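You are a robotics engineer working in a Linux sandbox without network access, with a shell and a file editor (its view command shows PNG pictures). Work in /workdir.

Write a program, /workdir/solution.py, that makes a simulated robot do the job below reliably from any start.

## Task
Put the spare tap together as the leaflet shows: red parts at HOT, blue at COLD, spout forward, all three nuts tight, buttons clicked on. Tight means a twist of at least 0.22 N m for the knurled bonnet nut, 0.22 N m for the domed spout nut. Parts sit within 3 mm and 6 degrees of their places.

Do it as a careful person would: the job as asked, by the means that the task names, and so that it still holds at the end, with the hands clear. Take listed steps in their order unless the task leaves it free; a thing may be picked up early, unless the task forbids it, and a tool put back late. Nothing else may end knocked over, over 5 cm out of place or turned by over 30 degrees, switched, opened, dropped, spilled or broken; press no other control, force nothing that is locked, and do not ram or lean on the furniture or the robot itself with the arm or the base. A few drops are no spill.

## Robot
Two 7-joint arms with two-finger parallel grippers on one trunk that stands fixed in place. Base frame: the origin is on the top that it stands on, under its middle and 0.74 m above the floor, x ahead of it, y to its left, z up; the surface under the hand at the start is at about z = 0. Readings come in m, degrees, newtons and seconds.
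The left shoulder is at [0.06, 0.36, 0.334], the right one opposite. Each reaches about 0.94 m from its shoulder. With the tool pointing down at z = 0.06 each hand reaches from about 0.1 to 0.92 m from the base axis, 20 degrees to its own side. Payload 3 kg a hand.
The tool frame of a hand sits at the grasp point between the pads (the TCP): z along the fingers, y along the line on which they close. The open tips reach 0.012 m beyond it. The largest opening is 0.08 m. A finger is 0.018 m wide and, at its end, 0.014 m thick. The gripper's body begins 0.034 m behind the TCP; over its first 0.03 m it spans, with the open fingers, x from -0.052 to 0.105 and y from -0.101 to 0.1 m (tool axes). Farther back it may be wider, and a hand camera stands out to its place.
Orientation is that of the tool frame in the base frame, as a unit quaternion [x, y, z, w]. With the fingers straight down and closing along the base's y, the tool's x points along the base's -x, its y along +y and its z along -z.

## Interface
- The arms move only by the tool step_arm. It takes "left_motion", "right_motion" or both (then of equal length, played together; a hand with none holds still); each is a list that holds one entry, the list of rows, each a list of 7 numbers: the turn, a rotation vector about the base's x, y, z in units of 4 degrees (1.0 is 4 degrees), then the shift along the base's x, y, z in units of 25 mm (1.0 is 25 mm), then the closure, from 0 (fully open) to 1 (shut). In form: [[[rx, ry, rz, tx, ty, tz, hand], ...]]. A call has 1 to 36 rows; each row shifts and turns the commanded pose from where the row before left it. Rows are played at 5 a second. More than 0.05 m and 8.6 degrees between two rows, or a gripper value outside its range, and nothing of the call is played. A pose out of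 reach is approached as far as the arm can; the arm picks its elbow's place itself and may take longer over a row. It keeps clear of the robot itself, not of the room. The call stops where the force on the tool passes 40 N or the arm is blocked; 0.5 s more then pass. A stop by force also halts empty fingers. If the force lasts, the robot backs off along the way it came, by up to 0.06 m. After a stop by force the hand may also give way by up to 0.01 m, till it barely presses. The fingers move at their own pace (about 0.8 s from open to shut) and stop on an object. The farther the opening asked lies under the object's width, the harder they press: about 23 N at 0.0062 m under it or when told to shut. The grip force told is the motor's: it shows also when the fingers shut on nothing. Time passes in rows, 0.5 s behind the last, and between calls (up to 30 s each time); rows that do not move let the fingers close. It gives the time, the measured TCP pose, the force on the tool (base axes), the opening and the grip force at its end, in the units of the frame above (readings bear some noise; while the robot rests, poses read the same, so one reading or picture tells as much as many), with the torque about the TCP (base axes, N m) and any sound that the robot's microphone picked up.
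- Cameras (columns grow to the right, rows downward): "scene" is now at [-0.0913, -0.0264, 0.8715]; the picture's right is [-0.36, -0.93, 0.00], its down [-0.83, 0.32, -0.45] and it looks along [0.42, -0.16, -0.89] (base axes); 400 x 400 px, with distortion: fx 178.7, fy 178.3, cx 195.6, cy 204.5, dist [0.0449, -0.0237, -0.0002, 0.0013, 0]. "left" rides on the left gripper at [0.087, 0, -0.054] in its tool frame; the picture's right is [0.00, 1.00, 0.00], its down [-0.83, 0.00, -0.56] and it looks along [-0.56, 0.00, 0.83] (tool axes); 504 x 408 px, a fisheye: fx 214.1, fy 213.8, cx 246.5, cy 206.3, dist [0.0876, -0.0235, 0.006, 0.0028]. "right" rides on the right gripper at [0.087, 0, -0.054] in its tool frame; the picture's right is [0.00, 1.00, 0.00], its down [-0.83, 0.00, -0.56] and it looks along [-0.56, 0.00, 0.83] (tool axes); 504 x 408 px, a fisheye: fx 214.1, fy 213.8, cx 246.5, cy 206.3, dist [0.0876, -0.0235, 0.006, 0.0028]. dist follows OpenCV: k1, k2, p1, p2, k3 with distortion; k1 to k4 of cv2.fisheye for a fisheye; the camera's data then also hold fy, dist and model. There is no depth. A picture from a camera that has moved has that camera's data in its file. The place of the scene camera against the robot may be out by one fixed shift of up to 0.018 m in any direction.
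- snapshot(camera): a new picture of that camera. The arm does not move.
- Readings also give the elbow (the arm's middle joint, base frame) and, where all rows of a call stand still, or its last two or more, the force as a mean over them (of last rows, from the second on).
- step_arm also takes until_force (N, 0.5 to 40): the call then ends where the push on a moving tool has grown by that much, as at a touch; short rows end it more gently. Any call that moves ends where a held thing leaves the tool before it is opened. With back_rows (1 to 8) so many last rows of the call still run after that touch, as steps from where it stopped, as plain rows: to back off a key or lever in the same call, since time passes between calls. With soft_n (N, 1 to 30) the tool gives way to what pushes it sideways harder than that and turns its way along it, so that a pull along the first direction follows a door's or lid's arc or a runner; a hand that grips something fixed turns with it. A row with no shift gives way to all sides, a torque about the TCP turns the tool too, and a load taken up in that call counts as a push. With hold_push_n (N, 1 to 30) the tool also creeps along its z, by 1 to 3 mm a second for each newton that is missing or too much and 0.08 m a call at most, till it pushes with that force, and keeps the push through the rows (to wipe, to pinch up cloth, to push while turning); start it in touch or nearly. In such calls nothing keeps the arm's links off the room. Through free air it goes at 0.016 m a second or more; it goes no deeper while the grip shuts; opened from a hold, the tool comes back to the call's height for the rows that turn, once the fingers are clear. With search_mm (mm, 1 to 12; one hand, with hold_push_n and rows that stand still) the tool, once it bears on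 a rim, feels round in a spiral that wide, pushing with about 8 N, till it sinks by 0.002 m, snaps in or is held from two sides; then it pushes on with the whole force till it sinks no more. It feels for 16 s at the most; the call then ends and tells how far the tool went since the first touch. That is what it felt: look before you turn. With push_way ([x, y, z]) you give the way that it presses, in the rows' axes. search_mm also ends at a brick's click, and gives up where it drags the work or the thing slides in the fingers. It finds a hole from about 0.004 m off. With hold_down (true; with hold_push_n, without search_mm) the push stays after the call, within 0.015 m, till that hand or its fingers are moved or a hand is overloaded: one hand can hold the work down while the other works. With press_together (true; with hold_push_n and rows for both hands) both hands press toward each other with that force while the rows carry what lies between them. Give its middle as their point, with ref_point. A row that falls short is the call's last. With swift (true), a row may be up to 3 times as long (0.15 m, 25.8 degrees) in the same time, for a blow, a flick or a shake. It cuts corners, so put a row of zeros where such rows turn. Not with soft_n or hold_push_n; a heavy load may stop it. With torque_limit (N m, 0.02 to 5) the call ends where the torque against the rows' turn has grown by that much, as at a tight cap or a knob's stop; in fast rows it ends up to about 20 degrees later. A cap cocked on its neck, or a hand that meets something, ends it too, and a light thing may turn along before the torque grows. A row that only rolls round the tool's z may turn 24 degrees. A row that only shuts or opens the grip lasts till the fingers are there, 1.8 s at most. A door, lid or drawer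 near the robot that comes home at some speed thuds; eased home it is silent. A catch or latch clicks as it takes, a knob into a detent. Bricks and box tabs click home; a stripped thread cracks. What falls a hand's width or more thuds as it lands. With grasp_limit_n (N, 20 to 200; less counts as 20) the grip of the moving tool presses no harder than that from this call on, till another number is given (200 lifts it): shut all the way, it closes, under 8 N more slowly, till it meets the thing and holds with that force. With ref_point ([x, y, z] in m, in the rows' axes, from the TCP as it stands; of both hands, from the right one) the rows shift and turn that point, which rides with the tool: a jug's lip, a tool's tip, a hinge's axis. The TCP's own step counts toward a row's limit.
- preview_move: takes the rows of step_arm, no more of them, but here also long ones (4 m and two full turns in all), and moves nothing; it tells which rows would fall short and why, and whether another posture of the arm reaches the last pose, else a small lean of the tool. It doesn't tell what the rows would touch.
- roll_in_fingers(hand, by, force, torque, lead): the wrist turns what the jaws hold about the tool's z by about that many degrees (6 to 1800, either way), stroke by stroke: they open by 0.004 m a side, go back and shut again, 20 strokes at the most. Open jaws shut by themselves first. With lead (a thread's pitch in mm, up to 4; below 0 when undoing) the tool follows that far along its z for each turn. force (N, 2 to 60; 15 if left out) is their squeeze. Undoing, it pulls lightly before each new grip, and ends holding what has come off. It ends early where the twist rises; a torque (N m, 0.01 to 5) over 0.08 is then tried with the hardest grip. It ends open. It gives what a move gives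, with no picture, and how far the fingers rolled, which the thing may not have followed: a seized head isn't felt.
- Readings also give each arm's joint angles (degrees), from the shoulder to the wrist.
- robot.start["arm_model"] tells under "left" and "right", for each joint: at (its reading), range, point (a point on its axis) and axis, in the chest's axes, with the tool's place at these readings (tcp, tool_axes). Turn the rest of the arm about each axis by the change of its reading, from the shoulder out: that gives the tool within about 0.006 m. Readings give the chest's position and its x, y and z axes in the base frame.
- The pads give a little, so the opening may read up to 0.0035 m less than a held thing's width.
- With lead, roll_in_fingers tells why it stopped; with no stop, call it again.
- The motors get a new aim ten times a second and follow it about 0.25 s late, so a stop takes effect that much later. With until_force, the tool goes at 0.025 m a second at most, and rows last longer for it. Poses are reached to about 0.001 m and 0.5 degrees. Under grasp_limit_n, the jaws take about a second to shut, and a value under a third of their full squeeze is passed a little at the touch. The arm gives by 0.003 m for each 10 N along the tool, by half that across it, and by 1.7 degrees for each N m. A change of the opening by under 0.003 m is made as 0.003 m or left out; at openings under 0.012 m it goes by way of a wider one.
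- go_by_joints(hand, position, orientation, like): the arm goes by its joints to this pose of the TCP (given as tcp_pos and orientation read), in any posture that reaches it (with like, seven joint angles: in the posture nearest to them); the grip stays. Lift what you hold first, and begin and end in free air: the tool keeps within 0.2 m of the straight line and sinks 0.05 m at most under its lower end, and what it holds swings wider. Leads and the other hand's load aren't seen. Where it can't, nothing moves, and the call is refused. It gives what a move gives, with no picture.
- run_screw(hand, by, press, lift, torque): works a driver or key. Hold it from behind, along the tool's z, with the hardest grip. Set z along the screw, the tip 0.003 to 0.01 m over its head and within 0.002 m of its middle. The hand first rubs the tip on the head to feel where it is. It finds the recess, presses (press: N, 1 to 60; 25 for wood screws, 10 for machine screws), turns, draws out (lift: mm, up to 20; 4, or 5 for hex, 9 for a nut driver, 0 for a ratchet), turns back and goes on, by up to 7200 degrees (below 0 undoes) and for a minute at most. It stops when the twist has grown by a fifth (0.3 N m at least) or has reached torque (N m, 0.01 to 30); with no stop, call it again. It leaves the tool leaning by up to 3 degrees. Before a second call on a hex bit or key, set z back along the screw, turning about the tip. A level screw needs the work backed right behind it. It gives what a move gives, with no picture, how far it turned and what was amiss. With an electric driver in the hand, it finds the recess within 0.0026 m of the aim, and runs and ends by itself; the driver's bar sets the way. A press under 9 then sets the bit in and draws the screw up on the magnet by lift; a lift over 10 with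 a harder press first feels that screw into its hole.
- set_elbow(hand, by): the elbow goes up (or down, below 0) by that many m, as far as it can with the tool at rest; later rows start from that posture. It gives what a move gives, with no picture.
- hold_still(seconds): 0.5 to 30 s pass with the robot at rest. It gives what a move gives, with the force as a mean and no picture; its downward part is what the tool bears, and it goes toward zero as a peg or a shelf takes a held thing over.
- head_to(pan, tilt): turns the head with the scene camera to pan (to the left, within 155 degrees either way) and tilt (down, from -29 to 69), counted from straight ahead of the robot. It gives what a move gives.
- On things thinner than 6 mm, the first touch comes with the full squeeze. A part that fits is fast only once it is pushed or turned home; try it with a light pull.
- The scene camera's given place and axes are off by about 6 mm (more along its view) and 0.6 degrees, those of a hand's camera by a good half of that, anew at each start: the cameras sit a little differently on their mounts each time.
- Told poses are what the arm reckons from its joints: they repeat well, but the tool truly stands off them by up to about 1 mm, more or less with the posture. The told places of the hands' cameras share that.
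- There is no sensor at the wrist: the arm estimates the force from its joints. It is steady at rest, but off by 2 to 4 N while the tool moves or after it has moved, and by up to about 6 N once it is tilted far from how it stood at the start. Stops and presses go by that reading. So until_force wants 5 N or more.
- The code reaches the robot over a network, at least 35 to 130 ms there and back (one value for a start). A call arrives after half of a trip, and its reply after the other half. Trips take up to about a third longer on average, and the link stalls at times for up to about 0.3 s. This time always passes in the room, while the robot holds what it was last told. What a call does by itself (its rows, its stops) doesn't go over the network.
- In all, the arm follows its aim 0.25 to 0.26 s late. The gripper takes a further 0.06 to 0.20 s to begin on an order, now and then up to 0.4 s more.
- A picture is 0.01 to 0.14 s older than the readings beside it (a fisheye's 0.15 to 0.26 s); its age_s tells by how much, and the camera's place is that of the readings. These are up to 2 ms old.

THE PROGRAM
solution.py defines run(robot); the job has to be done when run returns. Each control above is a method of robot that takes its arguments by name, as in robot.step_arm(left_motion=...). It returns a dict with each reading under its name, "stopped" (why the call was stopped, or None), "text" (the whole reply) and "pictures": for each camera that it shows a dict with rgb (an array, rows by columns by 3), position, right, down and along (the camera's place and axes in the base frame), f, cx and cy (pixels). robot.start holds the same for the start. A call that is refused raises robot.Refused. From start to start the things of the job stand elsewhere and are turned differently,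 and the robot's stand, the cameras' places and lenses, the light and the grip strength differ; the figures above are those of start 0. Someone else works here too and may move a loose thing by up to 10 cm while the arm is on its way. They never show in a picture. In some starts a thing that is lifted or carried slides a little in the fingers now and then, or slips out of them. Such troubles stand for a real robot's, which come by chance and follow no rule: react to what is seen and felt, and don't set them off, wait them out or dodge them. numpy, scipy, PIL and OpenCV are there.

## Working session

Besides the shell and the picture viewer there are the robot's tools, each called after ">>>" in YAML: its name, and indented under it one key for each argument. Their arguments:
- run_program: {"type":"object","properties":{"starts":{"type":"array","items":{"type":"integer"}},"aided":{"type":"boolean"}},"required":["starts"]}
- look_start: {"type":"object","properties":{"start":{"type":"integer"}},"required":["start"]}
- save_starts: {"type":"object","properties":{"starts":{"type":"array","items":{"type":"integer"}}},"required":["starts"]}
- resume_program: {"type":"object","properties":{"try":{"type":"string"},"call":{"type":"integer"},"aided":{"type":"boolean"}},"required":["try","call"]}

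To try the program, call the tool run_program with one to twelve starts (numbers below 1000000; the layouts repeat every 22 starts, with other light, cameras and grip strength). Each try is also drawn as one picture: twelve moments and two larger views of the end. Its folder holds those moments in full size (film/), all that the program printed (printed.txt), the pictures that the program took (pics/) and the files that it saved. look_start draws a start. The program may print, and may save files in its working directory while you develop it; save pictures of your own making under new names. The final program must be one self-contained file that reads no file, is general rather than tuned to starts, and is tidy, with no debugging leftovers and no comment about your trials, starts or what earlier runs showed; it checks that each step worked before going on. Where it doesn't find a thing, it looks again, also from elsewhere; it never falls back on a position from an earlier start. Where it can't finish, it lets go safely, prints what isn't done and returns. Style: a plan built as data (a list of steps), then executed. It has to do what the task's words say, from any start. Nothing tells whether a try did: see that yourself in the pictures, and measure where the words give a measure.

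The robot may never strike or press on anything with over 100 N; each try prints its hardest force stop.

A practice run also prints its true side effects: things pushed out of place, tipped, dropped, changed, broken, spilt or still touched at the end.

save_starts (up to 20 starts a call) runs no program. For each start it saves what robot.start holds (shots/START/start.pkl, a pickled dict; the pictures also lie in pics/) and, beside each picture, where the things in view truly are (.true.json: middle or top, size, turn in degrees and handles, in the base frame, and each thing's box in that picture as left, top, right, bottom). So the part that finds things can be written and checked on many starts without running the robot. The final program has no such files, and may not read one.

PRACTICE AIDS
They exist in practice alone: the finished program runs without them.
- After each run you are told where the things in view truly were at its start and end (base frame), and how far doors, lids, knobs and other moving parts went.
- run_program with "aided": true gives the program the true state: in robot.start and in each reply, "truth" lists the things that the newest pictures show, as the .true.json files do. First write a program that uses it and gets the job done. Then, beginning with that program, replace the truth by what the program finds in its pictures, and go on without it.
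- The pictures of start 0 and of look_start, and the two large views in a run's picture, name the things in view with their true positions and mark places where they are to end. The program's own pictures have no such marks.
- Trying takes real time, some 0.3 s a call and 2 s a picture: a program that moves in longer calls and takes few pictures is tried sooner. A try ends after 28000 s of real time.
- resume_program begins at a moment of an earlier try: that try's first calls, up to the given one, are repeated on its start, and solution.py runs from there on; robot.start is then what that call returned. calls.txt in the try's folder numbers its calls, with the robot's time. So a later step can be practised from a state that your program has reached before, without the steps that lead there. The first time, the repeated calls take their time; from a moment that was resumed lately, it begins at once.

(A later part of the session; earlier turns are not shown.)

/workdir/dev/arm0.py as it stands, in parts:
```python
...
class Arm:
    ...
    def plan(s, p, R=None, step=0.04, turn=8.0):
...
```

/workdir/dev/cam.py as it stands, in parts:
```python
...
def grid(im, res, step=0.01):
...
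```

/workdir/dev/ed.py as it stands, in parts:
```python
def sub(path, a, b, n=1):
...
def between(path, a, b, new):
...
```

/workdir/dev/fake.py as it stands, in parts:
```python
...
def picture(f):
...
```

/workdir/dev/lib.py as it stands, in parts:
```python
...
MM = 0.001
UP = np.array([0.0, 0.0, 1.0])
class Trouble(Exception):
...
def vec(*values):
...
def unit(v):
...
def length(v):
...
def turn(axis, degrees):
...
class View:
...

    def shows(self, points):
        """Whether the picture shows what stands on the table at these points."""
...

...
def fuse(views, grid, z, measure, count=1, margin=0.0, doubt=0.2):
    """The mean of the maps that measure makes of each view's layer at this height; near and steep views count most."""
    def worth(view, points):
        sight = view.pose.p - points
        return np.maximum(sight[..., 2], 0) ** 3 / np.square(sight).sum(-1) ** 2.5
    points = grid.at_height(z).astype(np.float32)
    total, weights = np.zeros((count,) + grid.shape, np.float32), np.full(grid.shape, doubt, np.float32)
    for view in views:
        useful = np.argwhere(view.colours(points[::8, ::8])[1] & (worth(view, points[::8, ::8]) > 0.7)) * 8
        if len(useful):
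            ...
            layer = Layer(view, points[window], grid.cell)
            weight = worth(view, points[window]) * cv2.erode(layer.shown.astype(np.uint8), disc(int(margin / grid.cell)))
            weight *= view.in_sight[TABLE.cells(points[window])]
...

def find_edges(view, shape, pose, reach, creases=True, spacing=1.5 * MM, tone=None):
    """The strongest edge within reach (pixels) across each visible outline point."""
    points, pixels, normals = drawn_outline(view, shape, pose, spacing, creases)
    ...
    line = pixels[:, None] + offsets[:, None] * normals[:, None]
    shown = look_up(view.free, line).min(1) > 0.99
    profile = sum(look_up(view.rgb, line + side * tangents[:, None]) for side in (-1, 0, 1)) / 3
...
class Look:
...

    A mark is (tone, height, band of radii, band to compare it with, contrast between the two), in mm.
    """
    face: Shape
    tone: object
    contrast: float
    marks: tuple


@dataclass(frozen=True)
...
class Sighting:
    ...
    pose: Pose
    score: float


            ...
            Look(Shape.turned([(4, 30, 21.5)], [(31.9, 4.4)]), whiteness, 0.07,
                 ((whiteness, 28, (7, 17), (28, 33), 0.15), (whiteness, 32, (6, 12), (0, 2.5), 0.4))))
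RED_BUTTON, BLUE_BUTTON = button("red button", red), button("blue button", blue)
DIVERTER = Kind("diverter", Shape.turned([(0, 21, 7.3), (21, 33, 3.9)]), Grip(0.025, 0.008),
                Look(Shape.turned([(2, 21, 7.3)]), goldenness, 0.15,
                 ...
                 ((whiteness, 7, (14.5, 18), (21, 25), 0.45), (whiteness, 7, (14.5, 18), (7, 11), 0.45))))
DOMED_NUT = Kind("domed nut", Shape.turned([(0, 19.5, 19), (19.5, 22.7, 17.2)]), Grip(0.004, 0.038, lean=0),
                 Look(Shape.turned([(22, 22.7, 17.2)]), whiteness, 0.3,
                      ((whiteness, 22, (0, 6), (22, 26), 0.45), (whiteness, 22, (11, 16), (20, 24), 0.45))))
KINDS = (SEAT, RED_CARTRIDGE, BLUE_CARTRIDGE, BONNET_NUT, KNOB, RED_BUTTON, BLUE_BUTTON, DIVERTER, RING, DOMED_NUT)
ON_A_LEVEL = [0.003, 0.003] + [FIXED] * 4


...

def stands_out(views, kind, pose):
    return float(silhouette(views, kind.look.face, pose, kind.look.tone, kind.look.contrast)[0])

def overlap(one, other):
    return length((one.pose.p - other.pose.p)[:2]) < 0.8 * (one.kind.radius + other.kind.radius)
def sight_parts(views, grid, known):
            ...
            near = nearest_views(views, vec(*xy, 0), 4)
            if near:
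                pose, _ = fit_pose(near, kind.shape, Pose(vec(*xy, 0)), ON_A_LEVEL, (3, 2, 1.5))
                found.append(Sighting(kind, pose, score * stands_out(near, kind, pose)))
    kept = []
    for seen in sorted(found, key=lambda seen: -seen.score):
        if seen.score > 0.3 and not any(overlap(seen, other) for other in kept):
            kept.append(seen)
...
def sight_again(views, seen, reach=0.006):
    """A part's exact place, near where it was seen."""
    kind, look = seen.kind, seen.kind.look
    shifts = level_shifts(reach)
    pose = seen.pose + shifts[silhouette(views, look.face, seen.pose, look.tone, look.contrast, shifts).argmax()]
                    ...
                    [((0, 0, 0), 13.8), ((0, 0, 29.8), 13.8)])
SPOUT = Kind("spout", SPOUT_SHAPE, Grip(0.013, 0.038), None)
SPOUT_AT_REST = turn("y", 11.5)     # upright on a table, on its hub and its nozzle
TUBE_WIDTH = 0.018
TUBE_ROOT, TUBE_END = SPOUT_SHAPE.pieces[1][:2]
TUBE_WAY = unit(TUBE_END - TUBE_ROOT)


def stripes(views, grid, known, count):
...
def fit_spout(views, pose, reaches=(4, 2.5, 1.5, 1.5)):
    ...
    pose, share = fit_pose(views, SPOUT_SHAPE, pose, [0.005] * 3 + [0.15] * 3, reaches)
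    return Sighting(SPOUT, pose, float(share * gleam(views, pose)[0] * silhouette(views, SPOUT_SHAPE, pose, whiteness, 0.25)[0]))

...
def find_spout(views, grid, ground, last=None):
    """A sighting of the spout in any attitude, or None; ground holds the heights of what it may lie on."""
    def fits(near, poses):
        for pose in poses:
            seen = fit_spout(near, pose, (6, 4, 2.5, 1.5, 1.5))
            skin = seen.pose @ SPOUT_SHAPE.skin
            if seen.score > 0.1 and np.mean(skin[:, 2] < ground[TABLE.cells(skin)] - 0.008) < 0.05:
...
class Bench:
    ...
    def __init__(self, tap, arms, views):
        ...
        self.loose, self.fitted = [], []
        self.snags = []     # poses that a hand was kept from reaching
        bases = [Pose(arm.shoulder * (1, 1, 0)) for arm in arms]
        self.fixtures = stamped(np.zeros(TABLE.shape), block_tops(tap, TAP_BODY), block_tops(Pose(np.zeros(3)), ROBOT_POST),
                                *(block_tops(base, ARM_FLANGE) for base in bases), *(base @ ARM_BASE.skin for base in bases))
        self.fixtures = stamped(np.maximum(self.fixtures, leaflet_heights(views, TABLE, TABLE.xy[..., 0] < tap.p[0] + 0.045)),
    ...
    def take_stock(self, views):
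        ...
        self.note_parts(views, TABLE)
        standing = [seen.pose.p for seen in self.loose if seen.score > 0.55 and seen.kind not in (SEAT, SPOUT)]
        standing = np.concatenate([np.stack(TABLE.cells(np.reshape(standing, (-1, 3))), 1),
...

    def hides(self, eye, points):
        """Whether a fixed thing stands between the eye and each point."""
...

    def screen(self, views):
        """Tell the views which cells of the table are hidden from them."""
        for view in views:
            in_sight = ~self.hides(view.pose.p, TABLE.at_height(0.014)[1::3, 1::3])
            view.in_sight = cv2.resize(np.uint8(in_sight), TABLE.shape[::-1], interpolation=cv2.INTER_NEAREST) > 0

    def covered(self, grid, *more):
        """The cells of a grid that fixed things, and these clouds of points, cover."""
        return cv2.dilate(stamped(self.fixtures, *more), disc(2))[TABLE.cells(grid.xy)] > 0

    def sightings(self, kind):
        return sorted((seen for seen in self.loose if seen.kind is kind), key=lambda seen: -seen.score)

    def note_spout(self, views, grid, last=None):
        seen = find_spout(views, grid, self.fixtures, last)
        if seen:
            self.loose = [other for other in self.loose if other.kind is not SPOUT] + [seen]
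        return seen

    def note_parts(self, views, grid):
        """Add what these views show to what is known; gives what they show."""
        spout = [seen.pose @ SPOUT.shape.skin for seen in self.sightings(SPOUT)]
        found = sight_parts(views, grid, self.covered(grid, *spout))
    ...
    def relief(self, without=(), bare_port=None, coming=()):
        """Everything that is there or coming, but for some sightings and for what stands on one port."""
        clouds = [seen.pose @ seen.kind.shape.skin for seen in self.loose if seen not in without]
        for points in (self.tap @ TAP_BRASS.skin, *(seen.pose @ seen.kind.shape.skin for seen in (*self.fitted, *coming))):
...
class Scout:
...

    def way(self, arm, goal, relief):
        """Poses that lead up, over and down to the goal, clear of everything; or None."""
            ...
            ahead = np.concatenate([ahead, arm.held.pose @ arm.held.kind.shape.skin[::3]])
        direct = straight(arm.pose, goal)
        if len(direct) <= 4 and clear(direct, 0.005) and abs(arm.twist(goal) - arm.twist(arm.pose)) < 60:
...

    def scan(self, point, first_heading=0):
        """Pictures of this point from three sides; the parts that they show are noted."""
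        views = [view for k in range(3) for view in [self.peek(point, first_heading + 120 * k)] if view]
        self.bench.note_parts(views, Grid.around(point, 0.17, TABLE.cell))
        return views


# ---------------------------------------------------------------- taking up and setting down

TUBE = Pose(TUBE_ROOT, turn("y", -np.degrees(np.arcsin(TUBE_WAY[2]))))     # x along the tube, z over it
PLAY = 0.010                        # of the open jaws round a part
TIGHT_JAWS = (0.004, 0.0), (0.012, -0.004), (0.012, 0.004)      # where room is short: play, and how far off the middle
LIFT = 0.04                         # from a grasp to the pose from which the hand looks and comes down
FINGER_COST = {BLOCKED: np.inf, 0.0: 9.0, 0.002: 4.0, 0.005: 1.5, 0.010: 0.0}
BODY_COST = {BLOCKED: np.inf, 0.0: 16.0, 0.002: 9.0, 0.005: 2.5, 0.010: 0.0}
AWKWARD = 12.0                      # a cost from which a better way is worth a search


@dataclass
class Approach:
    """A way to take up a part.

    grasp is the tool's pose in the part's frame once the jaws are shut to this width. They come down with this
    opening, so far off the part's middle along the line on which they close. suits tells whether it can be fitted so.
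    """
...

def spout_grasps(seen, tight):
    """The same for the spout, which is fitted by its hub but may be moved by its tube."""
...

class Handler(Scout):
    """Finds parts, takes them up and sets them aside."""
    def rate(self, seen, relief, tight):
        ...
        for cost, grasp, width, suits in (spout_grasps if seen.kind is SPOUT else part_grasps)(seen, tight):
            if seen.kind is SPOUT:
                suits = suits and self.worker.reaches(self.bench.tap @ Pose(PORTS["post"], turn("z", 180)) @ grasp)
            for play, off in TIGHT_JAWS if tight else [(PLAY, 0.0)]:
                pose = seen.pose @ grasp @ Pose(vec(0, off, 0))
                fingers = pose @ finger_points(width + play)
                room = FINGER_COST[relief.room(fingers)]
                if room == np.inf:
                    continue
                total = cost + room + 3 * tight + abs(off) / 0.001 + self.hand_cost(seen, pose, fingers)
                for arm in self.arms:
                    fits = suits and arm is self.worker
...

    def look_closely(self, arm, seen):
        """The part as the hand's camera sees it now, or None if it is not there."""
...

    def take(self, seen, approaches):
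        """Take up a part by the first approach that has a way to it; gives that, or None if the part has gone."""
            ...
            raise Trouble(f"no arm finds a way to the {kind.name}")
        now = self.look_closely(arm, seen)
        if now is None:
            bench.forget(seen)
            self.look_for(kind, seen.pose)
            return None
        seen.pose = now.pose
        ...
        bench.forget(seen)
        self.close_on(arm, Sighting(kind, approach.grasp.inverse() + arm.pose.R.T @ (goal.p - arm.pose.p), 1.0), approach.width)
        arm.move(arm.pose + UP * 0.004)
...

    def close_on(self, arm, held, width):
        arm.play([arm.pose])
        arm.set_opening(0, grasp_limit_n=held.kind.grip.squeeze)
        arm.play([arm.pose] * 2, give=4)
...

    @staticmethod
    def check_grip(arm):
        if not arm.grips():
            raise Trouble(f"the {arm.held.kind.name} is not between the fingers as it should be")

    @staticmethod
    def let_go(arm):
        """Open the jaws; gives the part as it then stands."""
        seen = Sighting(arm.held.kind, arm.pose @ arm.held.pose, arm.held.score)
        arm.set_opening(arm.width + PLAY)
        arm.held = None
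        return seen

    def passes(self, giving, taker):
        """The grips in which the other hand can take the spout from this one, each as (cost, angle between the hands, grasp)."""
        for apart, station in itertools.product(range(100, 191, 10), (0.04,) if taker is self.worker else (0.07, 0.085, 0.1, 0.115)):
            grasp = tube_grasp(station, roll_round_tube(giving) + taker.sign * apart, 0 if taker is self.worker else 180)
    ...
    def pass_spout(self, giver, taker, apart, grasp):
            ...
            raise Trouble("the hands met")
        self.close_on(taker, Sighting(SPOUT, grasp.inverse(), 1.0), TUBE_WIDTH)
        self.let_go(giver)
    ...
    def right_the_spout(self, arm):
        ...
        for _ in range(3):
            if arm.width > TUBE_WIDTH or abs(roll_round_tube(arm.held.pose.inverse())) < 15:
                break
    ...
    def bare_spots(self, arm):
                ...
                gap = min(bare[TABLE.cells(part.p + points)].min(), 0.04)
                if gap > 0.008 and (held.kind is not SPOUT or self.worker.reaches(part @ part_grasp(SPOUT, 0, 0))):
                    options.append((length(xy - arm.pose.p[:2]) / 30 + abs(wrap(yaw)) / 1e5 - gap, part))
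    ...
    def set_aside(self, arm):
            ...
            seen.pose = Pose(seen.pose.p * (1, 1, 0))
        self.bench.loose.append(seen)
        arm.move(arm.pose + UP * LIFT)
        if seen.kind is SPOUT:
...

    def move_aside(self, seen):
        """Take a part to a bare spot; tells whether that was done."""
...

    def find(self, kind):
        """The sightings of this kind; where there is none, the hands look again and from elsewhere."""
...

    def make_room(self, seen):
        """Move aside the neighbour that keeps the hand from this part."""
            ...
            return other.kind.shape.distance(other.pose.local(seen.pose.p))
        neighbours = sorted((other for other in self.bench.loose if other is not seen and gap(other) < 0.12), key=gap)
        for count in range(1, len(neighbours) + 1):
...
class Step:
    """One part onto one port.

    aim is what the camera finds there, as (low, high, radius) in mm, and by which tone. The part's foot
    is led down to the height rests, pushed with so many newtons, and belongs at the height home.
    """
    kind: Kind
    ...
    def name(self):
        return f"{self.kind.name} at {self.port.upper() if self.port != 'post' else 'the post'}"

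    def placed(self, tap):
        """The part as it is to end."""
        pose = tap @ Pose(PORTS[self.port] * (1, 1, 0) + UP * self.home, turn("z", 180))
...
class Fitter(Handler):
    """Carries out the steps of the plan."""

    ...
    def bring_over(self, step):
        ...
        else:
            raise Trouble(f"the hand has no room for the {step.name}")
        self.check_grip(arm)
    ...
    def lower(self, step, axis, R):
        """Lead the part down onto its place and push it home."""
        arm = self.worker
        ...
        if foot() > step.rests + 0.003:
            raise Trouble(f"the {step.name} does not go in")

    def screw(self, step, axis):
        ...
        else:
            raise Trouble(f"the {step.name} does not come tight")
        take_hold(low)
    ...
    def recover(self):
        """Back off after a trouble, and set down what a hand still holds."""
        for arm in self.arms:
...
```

```bash
cd /workdir; PYTHONPATH=dev python - <<'E'
from ed import *
d='src/d_parts.py'
sub(d,'''    A mark is (tone, height, band of radii, band to compare it with, contrast between the two), in mm.
    """''','''    A mark is (tone, height, band of radii, band to compare it with, contrast between the two), in mm.
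    crisp is the share of the outline that edges draw in a good picture.
    """''')
sub(d,'    marks: tuple\n','    marks: tuple\n    crisp: float = 0.28\n')
sub(d,'    score: float\n','    score: float = 1.0\n')
sub(d,"(whiteness, 32, (6, 12), (0, 2.5), 0.4))))","(whiteness, 32, (6, 12), (0, 2.5), 0.4)), crisp=0.15))")
sub(d,'Grip(0.025, 0.008)','Grip(0.025, 0.008, lean=21)')
sub(d,'ON_A_LEVEL = [0.003, 0.003] + [FIXED] * 4\n','''SURE, LIKELY, FAINT = 0.65, 0.48, 0.22      # scores of sightings


def upright(views):
    """The spread for fitting a thing that stands; several views also tell how far the camera's height is out."""
    return [0.003, 0.003, 0.0012 if len(views) > 1 else FIXED] + [FIXED] * 3
''')
between(d,'def stands_out','def overlap','''def sight(views, kind, pose, reaches):
    """A part drawn onto the edges near this pose, scored by how well its outline shows."""
    look = kind.look
    fitted, share = fit_pose(views, kind.shape, pose, upright(views), reaches)
    score = silhouette(views, look.face, fitted, look.tone, look.contrast)[0] * ramp(share, 0.05, look.crisp)
    return Sighting(kind, Pose(vec(*fitted.p[:2], pose.p[2])), float(score))


''')
between(d,'            if near:\n','    kept = []','''            if near:
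                found.append(sight(near, kind, Pose(vec(*xy, 0)), (3, 2, 1.5)))
                found[-1].score *= score
''')
sub(d,'seen.score > 0.3 and','seen.score > FAINT and')
between(d,'    kind, look = seen.kind, seen.kind.look\n',None,'''    look, shifts = seen.kind.look, level_shifts(reach)
    pose = seen.pose + shifts[silhouette(views, look.face, seen.pose, look.tone, look.contrast, shifts).argmax()]
    return sight(views, seen.kind, pose, (2.5, 2, 1.5))


''')
sub(d,'''Shape.turned([(0, 19.5, 19), (19.5, 22.7, 17.2)])''','''Shape.turned([(0, 19.5, 19), (19.5, 22, 17.2)])''')
sub(d,'''Shape.turned([(22, 22.7, 17.2)])''','''Shape.turned([(20, 21.5, 17.4)])''')

e='src/e_spout.py'
sub(e,'SPOUT = Kind("spout", SPOUT_SHAPE, Grip(0.013, 0.038), None)','SPOUT = Kind("spout", SPOUT_SHAPE, Grip(0.0, 0.018), None)')
sub(e,'TUBE_WIDTH = 0.018\n','')
sub(e,'float(share * gleam(views, pose)[0] * silhouette(views, SPOUT_SHAPE, pose, whiteness, 0.25)[0]))',
 'float(3.2 * share * gleam(views, pose)[0] * silhouette(views, SPOUT_SHAPE, pose, whiteness, 0.25)[0]))')
between(e,'    def fits(near, poses):',None,'''    def best_fit(near, poses):
        found = [fit_spout(near, pose, (6, 4, 2.5, 1.5, 1.5)) for pose in poses]
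        return max(found, key=lambda seen: seen.score * above_ground(seen.pose @ SPOUT_SHAPE.skin))

    def above_ground(skin):
        return ramp(np.mean(skin[:, 2] < ground[TABLE.cells(skin)] - 0.008), 0.3, 0.1)

    def polished(near, seen):
        if not FAINT < seen.score < SURE:
            return seen
        return best_fit(near, [seen.pose @ TUBE @ Pose(vec(slide, 0, 0), turn("x", roll)) @ TUBE.inverse()
                               for slide in (-0.006, 0, 0.006) for roll in (-12, 0, 12)])
    found = [polished(views, best_fit(views, [last]))] if last else []
    for middle, way in stripes(views, grid, cv2.dilate(ground, disc(2))[TABLE.cells(grid.xy)] > 0.048, 4):
        near = nearest_views(views, middle + 0.03 * UP, 5)
        if len(near) > 1 and all(seen.score < 0.55 for seen in found):
            found.append(polished(near, best_fit(near, spout_guesses(near, middle, way)[:6])))
    found = [seen for seen in found if seen.score * above_ground(seen.pose @ SPOUT_SHAPE.skin) > 0.3]
    return max(found, key=lambda seen: seen.score, default=None)


''')
sub(e,'TUBE_WAY = unit(TUBE_END - TUBE_ROOT)\n','TUBE_WAY = unit(TUBE_END - TUBE_ROOT)\nTUBE = Pose(TUBE_ROOT, turn("y", -np.degrees(np.arcsin(TUBE_WAY[2]))))     # x along the tube, z over it\n')
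j='src/j_handle.py'
between(j,'TUBE = Pose(TUBE_ROOT','PLAY =','')

b='src/b_view.py'
sub(b,'''    def worth(view, points):
        sight = view.pose.p - points
        return np.maximum(sight[..., 2], 0) ** 3 / np.square(sight).sum(-1) ** 2.5
''','')
sub(b,'worth(view, points[::8, ::8])','view.worth(points[::8, ::8])'); sub(b,'worth(view, points[window])','view.worth(points[window])')
sub(b,'''    def shows(self, points):''','''    def worth(self, points):
        """A weight that is high where the view is near and steep."""
        sight = self.pose.p - points
        return np.maximum(sight[..., 2], 0) ** 3 / np.square(sight).sum(-1) ** 2.5

    def shows(self, points):''')
sub(b,'at this height; near and steep views count most.','at this height.')

h='src/h_bench.py'
sub(h,'''        self.snags = []     # poses that a hand was kept from reaching
''','''        self.snags = []         # poses that a hand was kept from reaching
        self.inspected = []     # places that were looked at from close by
        self.shown = np.zeros(TABLE.shape, np.float32)      # the worth of the best view of each cell
''')
sub(h,'if seen.score > 0.55 and','if seen.score > SURE and')
between(h,'    def hides(self, eye, points):','    def covered(','''    def screen(self, views):
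        """Tell the views which cells of the table the fixed things hide from them."""
        heights = stamped(self.fixtures, self.tap @ TAP_BRASS.skin, *(seen.pose @ seen.kind.shape.skin for seen in self.fitted))
        points = TABLE.at_height(0.014)
        for view in views:
            rays = points[1::3, 1::3] + np.multiply.outer(np.linspace(0.1, 1, 24) ** 2, view.pose.p - points[1::3, 1::3])
            in_sight = (rays[..., 2] > heights[TABLE.cells(rays)]).all(0)
            view.in_sight = cv2.resize(np.uint8(in_sight), TABLE.shape[::-1], interpolation=cv2.INTER_NEAREST) > 0
            self.shown = np.maximum(self.shown, np.float32(view.worth(points) * view.shows(points)))

    def blind_spot(self):
        """The open place round the tap that the pictures have shown worst."""
        x, y = np.moveaxis(TABLE.xy - self.tap.p[:2], -1, 0)
        unknown = (cv2.dilate(self.fixtures, disc(5)) == 0) & (np.hypot(x, y) < 0.47) & (y > -0.3) & (TABLE.xy[..., 0] > 0.04)
        for place in self.inspected:
            unknown &= np.linalg.norm(TABLE.xy - place[:2], axis=-1) > 0.07
        worth = cv2.blur(np.minimum(cv2.dilate(self.shown, disc(4)), 6), (21, 21))
        return vec(*TABLE.xy.reshape(-1, 2)[np.where(unknown, worth, np.inf).argmin()], 0)

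''')
between(h,'    def sightings(self, kind):','    def note_spout(','''    def was_inspected(self, seen):
        return any(length((seen.middle - place)[:2]) < 0.05 for place in self.inspected)

    def sightings(self, kind):
        """Those that may be a part of this kind, the likeliest first; the tap's own parts lie near it."""
        found = [seen for seen in self.loose if seen.kind is kind and (seen.score > LIKELY or not self.was_inspected(seen))]
        return sorted(found, key=lambda seen: -seen.score * ramp(length(seen.middle - self.tap.p), 0.9, 0.4))

''')
sub(d,'''    score: float = 1.0
''','''    score: float = 1.0

    @property
    def skin(self):
        return self.pose @ self.kind.shape.skin

    @property
    def middle(self):
        return self.pose @ self.kind.shape.skin.mean(0)
''')
for p in (h,j): sub(p,'seen.pose @ seen.kind.shape.skin','seen.skin',0)
sub(h,'seen.pose @ SPOUT.shape.skin','seen.skin'); sub(e,'seen.pose @ SPOUT_SHAPE.skin','seen.skin',0)

i='src/i_scout.py'
between(i,'    def way(self','        direct = straight','''    @staticmethod
    def is_clear(arm, poses, relief, margin):
        """Whether the hand and what it holds have this much room at all these poses."""
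        ahead = finger_points(round(arm.opening if arm.held else FULL_OPENING * (1 - arm.closure), 3))
        if arm.held:
            ahead = np.concatenate([ahead, arm.held.skin[::3]])
        return all(relief.body_room(arm, pose) >= margin and relief.room(pose @ ahead) >= margin for pose in poses)

    def way(self, arm, goal, relief):
        """Poses that lead up, over and down to the goal, clear of everything; or None."""
        def climb(pose, height):
            return [arm.within_reach(pose + UP * rise) for rise in np.arange(0, max(height - pose.p[2], MM), 0.025)]

        def clear(poses, margin):
            return self.is_clear(arm, poses, relief, margin)
''')
between(i,'    def scan(self',None,'''    def scan(self, point, first_heading=0):
        """Pictures of this point from three sides; the parts that they show are noted."""
        views = [view for k in range(3) for view in [self.peek(point, first_heading + 120 * k)] if view]
        self.bench.inspected.append(point)
        self.bench.screen(views)
        self.bench.note_parts(views, Grid.around(point, 0.17, TABLE.cell))
        return views

    def look_twice(self, arm, point, relief):
        """Pictures of this point from straight above, if there is room for that, and from where the hand is."""
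        start = arm.pose
        shift = (point - (start @ CAMERA_MOUNT).p) * (1, 1, 0)
        for share, rise in itertools.product((1.0, 0.6), (0.02, 0.05, 0.08)) if length(shift) > 0.025 else ():
            raised = start + UP * rise
            path = straight(start, raised) + straight(raised, raised + share * shift)
            if all(map(arm.reaches, path)) and self.is_clear(arm, path, relief, 0.005) and arm.can_follow(path):
                arm.follow(path)
                view = arm.look()
                arm.follow(path[-2::-1] + [start])
                return [view, arm.look()]
        return [arm.look()]


''')

between(j,'def spout_grasps','class Handler','''def sees_through_hub(grasp):
    """Whether the camera looks down the hub's bore in this grip, as it must to lead the spout onto its post."""
    camera = grasp @ CAMERA_MOUNT.p
    return length(camera[:2]) < 0.011 and camera[2] > 0.07 and abs(roll_round_tube(grasp)) < 11


def spout_grasps(seen, tight):
    """The same for the spout, which is gripped by its tube."""
    level = level_roll(seen.pose)
    grasps = [(abs(station - 0.075) / 0.01 + abs(pitch - 18) / 10 + abs(roll) / 5, tube_grasp(station, roll, 0, pitch))
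              for station, roll, pitch in itertools.product((0.067, 0.075, 0.083), (-8, 0, 8), (10, 18, 26)) if abs(level) < 40]
    stations = np.arange(0.03, 0.125, 0.01) if tight else (0.04, 0.055, 0.07, 0.09)
    for station, lean, yaw, pitch in itertools.product(stations, range(-30, 31, 10), (0, 180), range(-15, 50, 15)):
        cost = abs(station - 0.05) / 0.02 + abs(pitch - 5) / 15 + min(abs(wrap(level + lean)), 35) / 15 + abs(lean) / 30
        grasps.append((cost, tube_grasp(station, level + lean, yaw, pitch)))
    return [(cost, grasp, SPOUT.grip.width, sees_through_hub(grasp)) for cost, grasp in grasps
            if SPOUT_SHAPE.distance(grasp @ HAND_BODY[::3]).min() > 0.004]


''')
between(j,'            if seen.kind is SPOUT:\n                suits','            for play, off in','')
between(j,'    def look_closely(','    def take(','''    def look_closely(self, arm, seen, relief):
        """The part as the hand's camera sees it now, or None if it is not there."""
        views = self.look_twice(arm, seen.middle, relief)
        if seen.kind is SPOUT:
            now = fit_spout(views, seen.pose, (3, 2))
            return now if now.score > FAINT and length(now.middle - seen.middle) < 0.006 else None
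        self.bench.screen(views)
        now = sight_again([view for view in views if view.shows(seen.middle[None])[0]] or views, seen)
        return now if now.score > 0.36 else None

''')
sub(j,'now = self.look_closely(arm, seen)','now = self.look_closely(arm, seen, relief)')
sub(j,'self.look_for(kind, seen.pose)\n            return None','self.look_for(seen)\n            return None')
sub(j,'(goal.p - arm.pose.p), 1.0), approach','(goal.p - arm.pose.p)), approach')
sub(j,'Sighting(SPOUT, grasp.inverse(), 1.0), TUBE_WIDTH)','Sighting(SPOUT, grasp.inverse()), giver.width)')
sub(j,'if arm.width > TUBE_WIDTH or abs(','if abs(')
sub(j,'self.worker.reaches(part @ part_grasp(SPOUT, 0, 0))','self.worker.reaches(part @ tube_grasp(0.075, 0, 0, 18))')
between(j,'''        if seen.kind is SPOUT:
            self.look_for(SPOUT, seen.pose)''','    def move_aside','''        if seen.kind is SPOUT:
            self.look_for(seen)

    def look_for(self, last):
        """Look round the place where a part was last known to be."""
        views = self.scan(last.middle, 40 * len(self.bench.inspected))
        if last.kind is SPOUT:
            self.bench.note_spout(views, Grid.around(last.middle, 0.2, TABLE.cell), last.pose)

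''')
between(j,'    def find(self, kind):','    def make_room','''    def find(self, kind, count=1):
        """So many sure sightings of this kind; while they are lacking, the hands look again and from elsewhere."""
        bench = self.bench

        def in_a_blind_spot():
            self.look_for(Sighting(kind, Pose(bench.blind_spot() - kind.shape.skin.mean(0))))

        def round_the_spout():
            for spout in bench.sightings(SPOUT):
                self.scan(spout.middle, 60)

        def under_the_spout():
            for spout in bench.sightings(SPOUT):
                if self.move_aside(spout):
                    self.scan(spout.middle)

        def everywhere():
            views = [view for pictures in self.sweep((-0.04, 0.05, 0.02)).values() for view in pictures]
            bench.screen(views)
            if kind is SPOUT:
                bench.note_spout(views, TABLE)
            bench.note_parts(views, TABLE)
        searches = iter([round_the_spout, *[in_a_blind_spot] * 4, under_the_spout, everywhere, *[in_a_blind_spot] * 8])
        while True:
            found = bench.sightings(kind)[:count]
            doubtful = next((seen for seen in found if seen.score < SURE and not bench.was_inspected(seen)), None)
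            if doubtful:
                bench.forget(doubtful)
                self.look_for(doubtful)
            elif len(found) == count:
                return found
            elif search := next(searches, None):
                search()
            else:
                raise Trouble(f"a {kind.name} is nowhere to be seen")

''')
sub(j,'if other is not seen and gap(other) < 0.12), key=gap)','\n                             if other is not seen and other.score > LIKELY and gap(other) < 0.12), key=gap)')
sub(j,'self.bench.loose \n','self.bench.loose\n')
E
cat > src/k_fit.py <<'E'
# ---------------------------------------------------------------- fitting the parts

@dataclass(frozen=True)
class Aim:
    """What the camera finds on a port: a shape round its axis, from which height up, and its tone."""
    shape: Shape
    low: float
    tone: object

    @property
    def top(self):
        return self.shape.skin[:, 2].max()


@dataclass(frozen=True)
class Step:
    """One part onto one port.

    The part's foot is led down to the height rests, pushed with so many newtons, and belongs at the height home.
    It gets there by that push, with a click, by a drop or by screwing.
    """
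    kind: Kind
    port: str
    aim: Aim
    rests: float
    home: float
    push: float = 6.0
    by: str = "push"

    @property
    def name(self):
        return f"{self.kind.name} at {self.port.upper() if self.port != 'post' else 'the post'}"

    def placed(self, tap):
        """The part as it is to end."""
        return Sighting(self.kind, tap @ Pose(PORTS[self.port] * (1, 1, 0) + UP * self.home, turn("z", 180)))


THREAD_PITCH = 1.5 * MM
HOVER = 0.028
STROKE = 135        # the wrist's twist either side of its middle while screwing
DECK = 0.05


def brass_shows(view, axis, radius, height, arc):
    """Whether a port looks like brass at this radius and height, along an arc that faces the camera."""
    toward = unit((view.pose.p - axis) * (1, 1, 0))
    points = np.array([axis + UP * height + turn("z", angle) @ toward * radius for angle in np.linspace(-arc / 2, arc / 2, 12)])
    return brass(view.colours(points)[0]) > 0.25


class Fitter(Handler):
    """Carries out the steps of the plan."""

    def attitudes(self, step, axis, grasp, relief):
        """A part's orientations on its port that leave the hand room in this grasp, the best first."""
        arm, options = self.worker, []
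        for yaw in range(150, 211, 10) if step.kind is SPOUT else range(0, 360, 10):
            R = self.bench.tap.R @ turn("z", yaw)
            pose = Pose(axis + UP * step.rests, R) @ grasp
            hover = pose + UP * (step.aim.top + HOVER - step.rests)
            room = relief.body_room(arm, pose)
            if room >= 0.002 and arm.reaches(pose) and arm.reaches(hover):
                twist = STROKE if step.by == "screw" else arm.twist(arm.pose) / 2
                cost = abs(yaw - 180) if step.kind is SPOUT else abs(arm.twist(pose) - twist) / 60
                options.append((cost + BODY_COST[room] + ramp(arm.spare_reach(hover), 0.02, 0), R))
        return [R for _, R in sorted(options, key=lambda option: option[0])]

    def come_over(self, step, grasp):
        """Take the hand to where it holds a part over its port in this grasp; gives the port's axis and the part's orientation."""
        arm, bench = self.worker, self.bench
        axis = bench.tap @ (PORTS[step.port] * (1, 1, 0))
        relief = bench.relief(bare_port=step.port)
        for R in self.attitudes(step, axis, grasp, relief)[:6]:
            if self.try_go(arm, Pose(axis + UP * (step.aim.top + HOVER), R) @ grasp, relief):
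                break
        else:
            raise Trouble(f"the hand has no room for the {step.name}")
        views = self.look_twice(arm, axis, relief)
        if arm.held:
            self.check_grip(arm)
            if step.kind is SPOUT:
                self.sight_held(arm, views)
            for view in views:
                view.blank(view.tool @ arm.held.skin)
        return self.sight_port(views, step.aim, axis), R

    def sight_held(self, arm, views):
        pass

    @staticmethod
    def sight_port(views, aim, axis):
        """The port's axis as these views show it."""
        pose, share = fit_pose(views, aim.shape, Pose(axis), upright(views), (5, 3, 2, 1.5),
                               creases=False, tone=aim.tone, spacing=0.7 * MM, lowest=aim.low)
        return pose.p * (1, 1, 0) if share > 0.1 and length(pose.p - axis) < 0.006 else axis

    def lower(self, step, axis, R):
        """Lead the part down onto its place and push it home."""
        arm = self.worker

        def with_foot_at(height):
            return Pose(axis + UP * height, R) @ arm.held.pose.inverse()

        def is_down():
            return (arm.pose @ arm.held.pose).p[2] < step.rests + 0.003
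        arm.move(with_foot_at(step.aim.top + 0.006), 0.012)
        arm.heard = ""
        beyond = 0.0 if step.by == "drop" else 0.002 + 0.0003 * step.push
        for _ in range(2):
            arm.feel(with_foot_at(step.rests - beyond), step.push, 1.5 * MM)
            if is_down():
                break
        else:
            arm.play([arm.pose] * 2, hold_push_n=max(step.push, 8), search_mm=4, push_way=[0, 0, -1])
        self.check_grip(arm)
        if not is_down():
            raise Trouble(f"the {step.name} does not go in")

    def screw(self, step, axis):
        """Run the nut down its thread in strokes of the wrist until it twice resists at once, and tighten it."""
        arm, grip = self.worker, step.kind.grip
        low = step.home + grip.height + 0.013

        def stroke(twist, height, stride, **options):
            start, angle = arm.pose, twist - arm.twist(arm.pose)
            count = max(1, int(np.ceil(abs(angle) / stride)))
            shift = vec(*axis[:2], height) - start.p
            arm.play([Pose(start.p + shift * k / count, turn("z", angle * k / count) @ start.R)
                      for k in range(1, count + 1)], **options)
            return arm.twist(start) - arm.twist(arm.pose)

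        def take_hold(height):
            arm.set_opening(grip.width + 1.4 * PLAY)
            stroke(STROKE, height, 22)
            self.close_on(arm, arm.held, arm.width, squeeze=32)
        strokes = []
        while len(strokes) < 2 or max(strokes[-2:]) > 45:
            if len(strokes) == 14:
                raise Trouble(f"the {step.name} does not come tight")
            lead = (arm.twist(arm.pose) + STROKE) / 360 * THREAD_PITCH
            strokes.append(stroke(-STROKE, arm.pose.p[2] - lead, 12, give=4, torque_limit=0.35))
            take_hold(low + THREAD_PITCH * 0.6)
        stroke(STROKE - 70, low, 4, give=4)
        return sum(strokes)

    def withdraw(self, arm):
        arm.move(arm.within_reach(arm.pose + UP * 0.05), 0.012)

    def is_home(self, step, axis):
        """Whether a picture shows the part on its place: by its colour, or else by how much of the brass port it hides."""
        view, look, top = self.worker.look(), step.kind.look, PORTS[step.port][2]
        if look and look.tone in (red, blue):
            rises = np.arange(-0.004, 0.015, 0.5 * MM)
            scores = silhouette([view], look.face, Pose(axis + UP * step.home), look.tone, look.contrast, np.outer(rises, UP))
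            return scores.max() > 0.3 and rises[scores.argmax()] < 0.003
        hides = step.home + step.kind.height if step.kind.radius > PORT_RADIUS else DECK
        bare = [brass_shows(view, axis, PORT_RADIUS, z, 70) for z in np.arange(hides + 0.004, top - 0.001, 0.002)]
        hidden = [brass_shows(view, axis, PORT_RADIUS, z, 70) for z in np.arange(DECK + 0.002, min(hides - 0.005, top), 0.002)]
        return all(band.mean() > 0.4 for band in bare) and np.sum(hidden) <= 0.3 * np.size(hidden)

    def clear_the_way(self, plan):
        """Find all parts, and move aside those that the hand could hardly take up once the steps before theirs are done."""
        self.assembled = [step.placed(self.bench.tap) for step in plan]
        for kind in (SPOUT, *KINDS):
            turns = [index for index, step in enumerate(plan) if step.kind is kind]
            for seen in self.find(kind, len(turns)):
                later = self.approaches(seen, coming=self.assembled[:turns[-1]])
                if not later or later[0].cost > AWKWARD:
                    now = self.approaches(seen)
                    if now and (not later or now[0].cost < later[0].cost - 4):
                        self.move_aside(seen)

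    def recover(self):
        """Back off after a trouble, and set down what a hand still holds."""
        for arm in self.arms:
            lost = arm.held and not arm.grips() and self.let_go(arm)
            if arm.pose.p[2] < 0.16:
                self.withdraw(arm)
            if arm.held:
                self.set_aside(arm)
            elif lost:
                self.look_for(lost)

    def carry_out(self, step):
        arm = self.worker
        self.fetch(step.kind)
        axis, R = self.come_over(step, arm.held.pose.inverse())
        self.lower(step, axis, R)
        if step.by == "screw":
            self.screw(step, axis)
        self.let_go(arm)
        self.withdraw(arm)
        self.is_home(step, axis)
        self.bench.fitted.append(Sighting(step.kind, Pose(axis + UP * step.home, R)))


E
cat > src/l_plan.py <<'E'
# ---------------------------------------------------------------- the plan

SIDES = {"hot": red, "cold": blue}
VALVE = Aim(Shape.turned([(50, 61.4, 12.7)]), 0.052, yellowness)
FLANGE = {side: Aim(Shape.turned([(62, 64.5, 12.1), (64.5, 106.6, 4.4)]), 0.062, colour) for side, colour in SIDES.items()}
STEM = {side: Aim(FLANGE[side].shape, 0.072, colour) for side, colour in SIDES.items()}
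STEM_END = {side: Aim(Shape.turned([(100, 106.6, 4.4)]), 0.102, colour) for side, colour in SIDES.items()}
POST = Aim(Shape.turned([(50, 103.1, 12.35)]), 0.07, yellowness)
POST_END = Aim(POST.shape, 0.097, yellowness)

PLAN = [
    *(Step(SEAT, side, VALVE, 0.056, 0.036) for side in SIDES),
    Step(RED_CARTRIDGE, "hot", VALVE, 0.048, 0.048),
    Step(BLUE_CARTRIDGE, "cold", VALVE, 0.048, 0.048),
    *(Step(BONNET_NUT, side, FLANGE[side], 0.056, 0.052, by="screw") for side in SIDES),
    *(Step(KNOB, side, STEM[side], 0.070, 0.070, push=12) for side in SIDES),
    Step(RED_BUTTON, "hot", STEM_END["hot"], 0.102, 0.102, push=16, by="click"),
    Step(BLUE_BUTTON, "cold", STEM_END["cold"], 0.102, 0.102, push=16, by="click"),
    Step(DIVERTER, "post", POST, 0.080, 0.080),
    Step(RING, "post", POST, 0.088, 0.050, by="drop"),
    Step(SPOUT, "post", POST, 0.062, 0.058, by="drop"),
    Step(RING, "post", POST_END, 0.088, 0.088),
    Step(DOMED_NUT, "post", POST_END, 0.100, 0.096, by="screw"),
]


E
PYTHONPATH=dev python - <<'E'
from ed import *
w='src/b_wfit.py'
sub(w,'def find_edges(view, shape, pose, reach, creases=True, spacing=1.5 * MM, tone=None):\n    """The strongest edge within reach (pixels) across each visible outline point."""','def find_edges(view, shape, pose, reach, creases=True, spacing=1.5 * MM, tone=None, lowest=-1.0):\n    """The strongest edge within reach (pixels) across each visible outline point from the lowest height up."""')
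sub(w,'shown = look_up(view.free, line).min(1) > 0.99','shown = (look_up(view.free, line).min(1) > 0.99) & (points[:, 2] >= lowest)')
j='src/j_handle.py'
sub(j,'def close_on(self, arm, held, width):','def close_on(self, arm, held, width, squeeze=None):')
sub(j,'grasp_limit_n=held.kind.grip.squeeze','grasp_limit_n=squeeze or held.kind.grip.squeeze')
E
dev/build.sh dev/lib.py; cd dev; export OMP_NUM_THREADS=1 OPENBLAS_NUM_THREADS=1; (python ds.py 0 1 2 3 4 5 6 7 8 > /tmp/o1 2>&1 &  python ds.py 10 11 12 13 14 15 16 17 18 19 > /tmp/o2 2>&1; wait); cat /tmp/o1 /tmp/o2
```

```text
0 spout0.78 e1 cartridge0.67 cartridge0.63 F:diverter0.25(240,205)
1 spout0.79 e1 cartridge0.69 F:knob0.35(333,-496)
2 spout0.85 e1 button0.70 F:diverter0.29(241,206)
3 diverter0.59 F:diverter0.27(236,208) F:seat0.23(544,-564) MISS spout
4 MISS spout
5 spout0.58 e1 diverter0.51
6 spout0.82 e2 diverter0.68 button0.62 button0.54 F:seat0.23(328,-514)
7 button0.62 F:diverter0.29(234,206) F:knob0.24(320,256) MISS spout
8 spout0.59 e2 ring0.66 cartridge0.56 cartridge0.55
10 F:diverter0.23(238,207) MISS rubber seat MISS spout
11 spout0.31 e710 button0.64 knob0.40 F:seat0.37(546,-764) F:knob0.22(350,60) MISS blue button
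12 spout0.82 e1 cartridge0.67
13 spout0.81 e1 cartridge0.56 button0.49 F:knob0.25(224,-386) F:seat0.24(252,-390)
14 spout0.49 e1 knob0.57 diverter0.52 seat0.46
15 MISS spout
16 spout0.80 e0
17 spout0.82 e1 knob0.56 cartridge0.46 diverter0.40 cartridge0.39 MISS blue button
18 spout0.74 e2 cartridge0.59
19 spout0.61 e1
```

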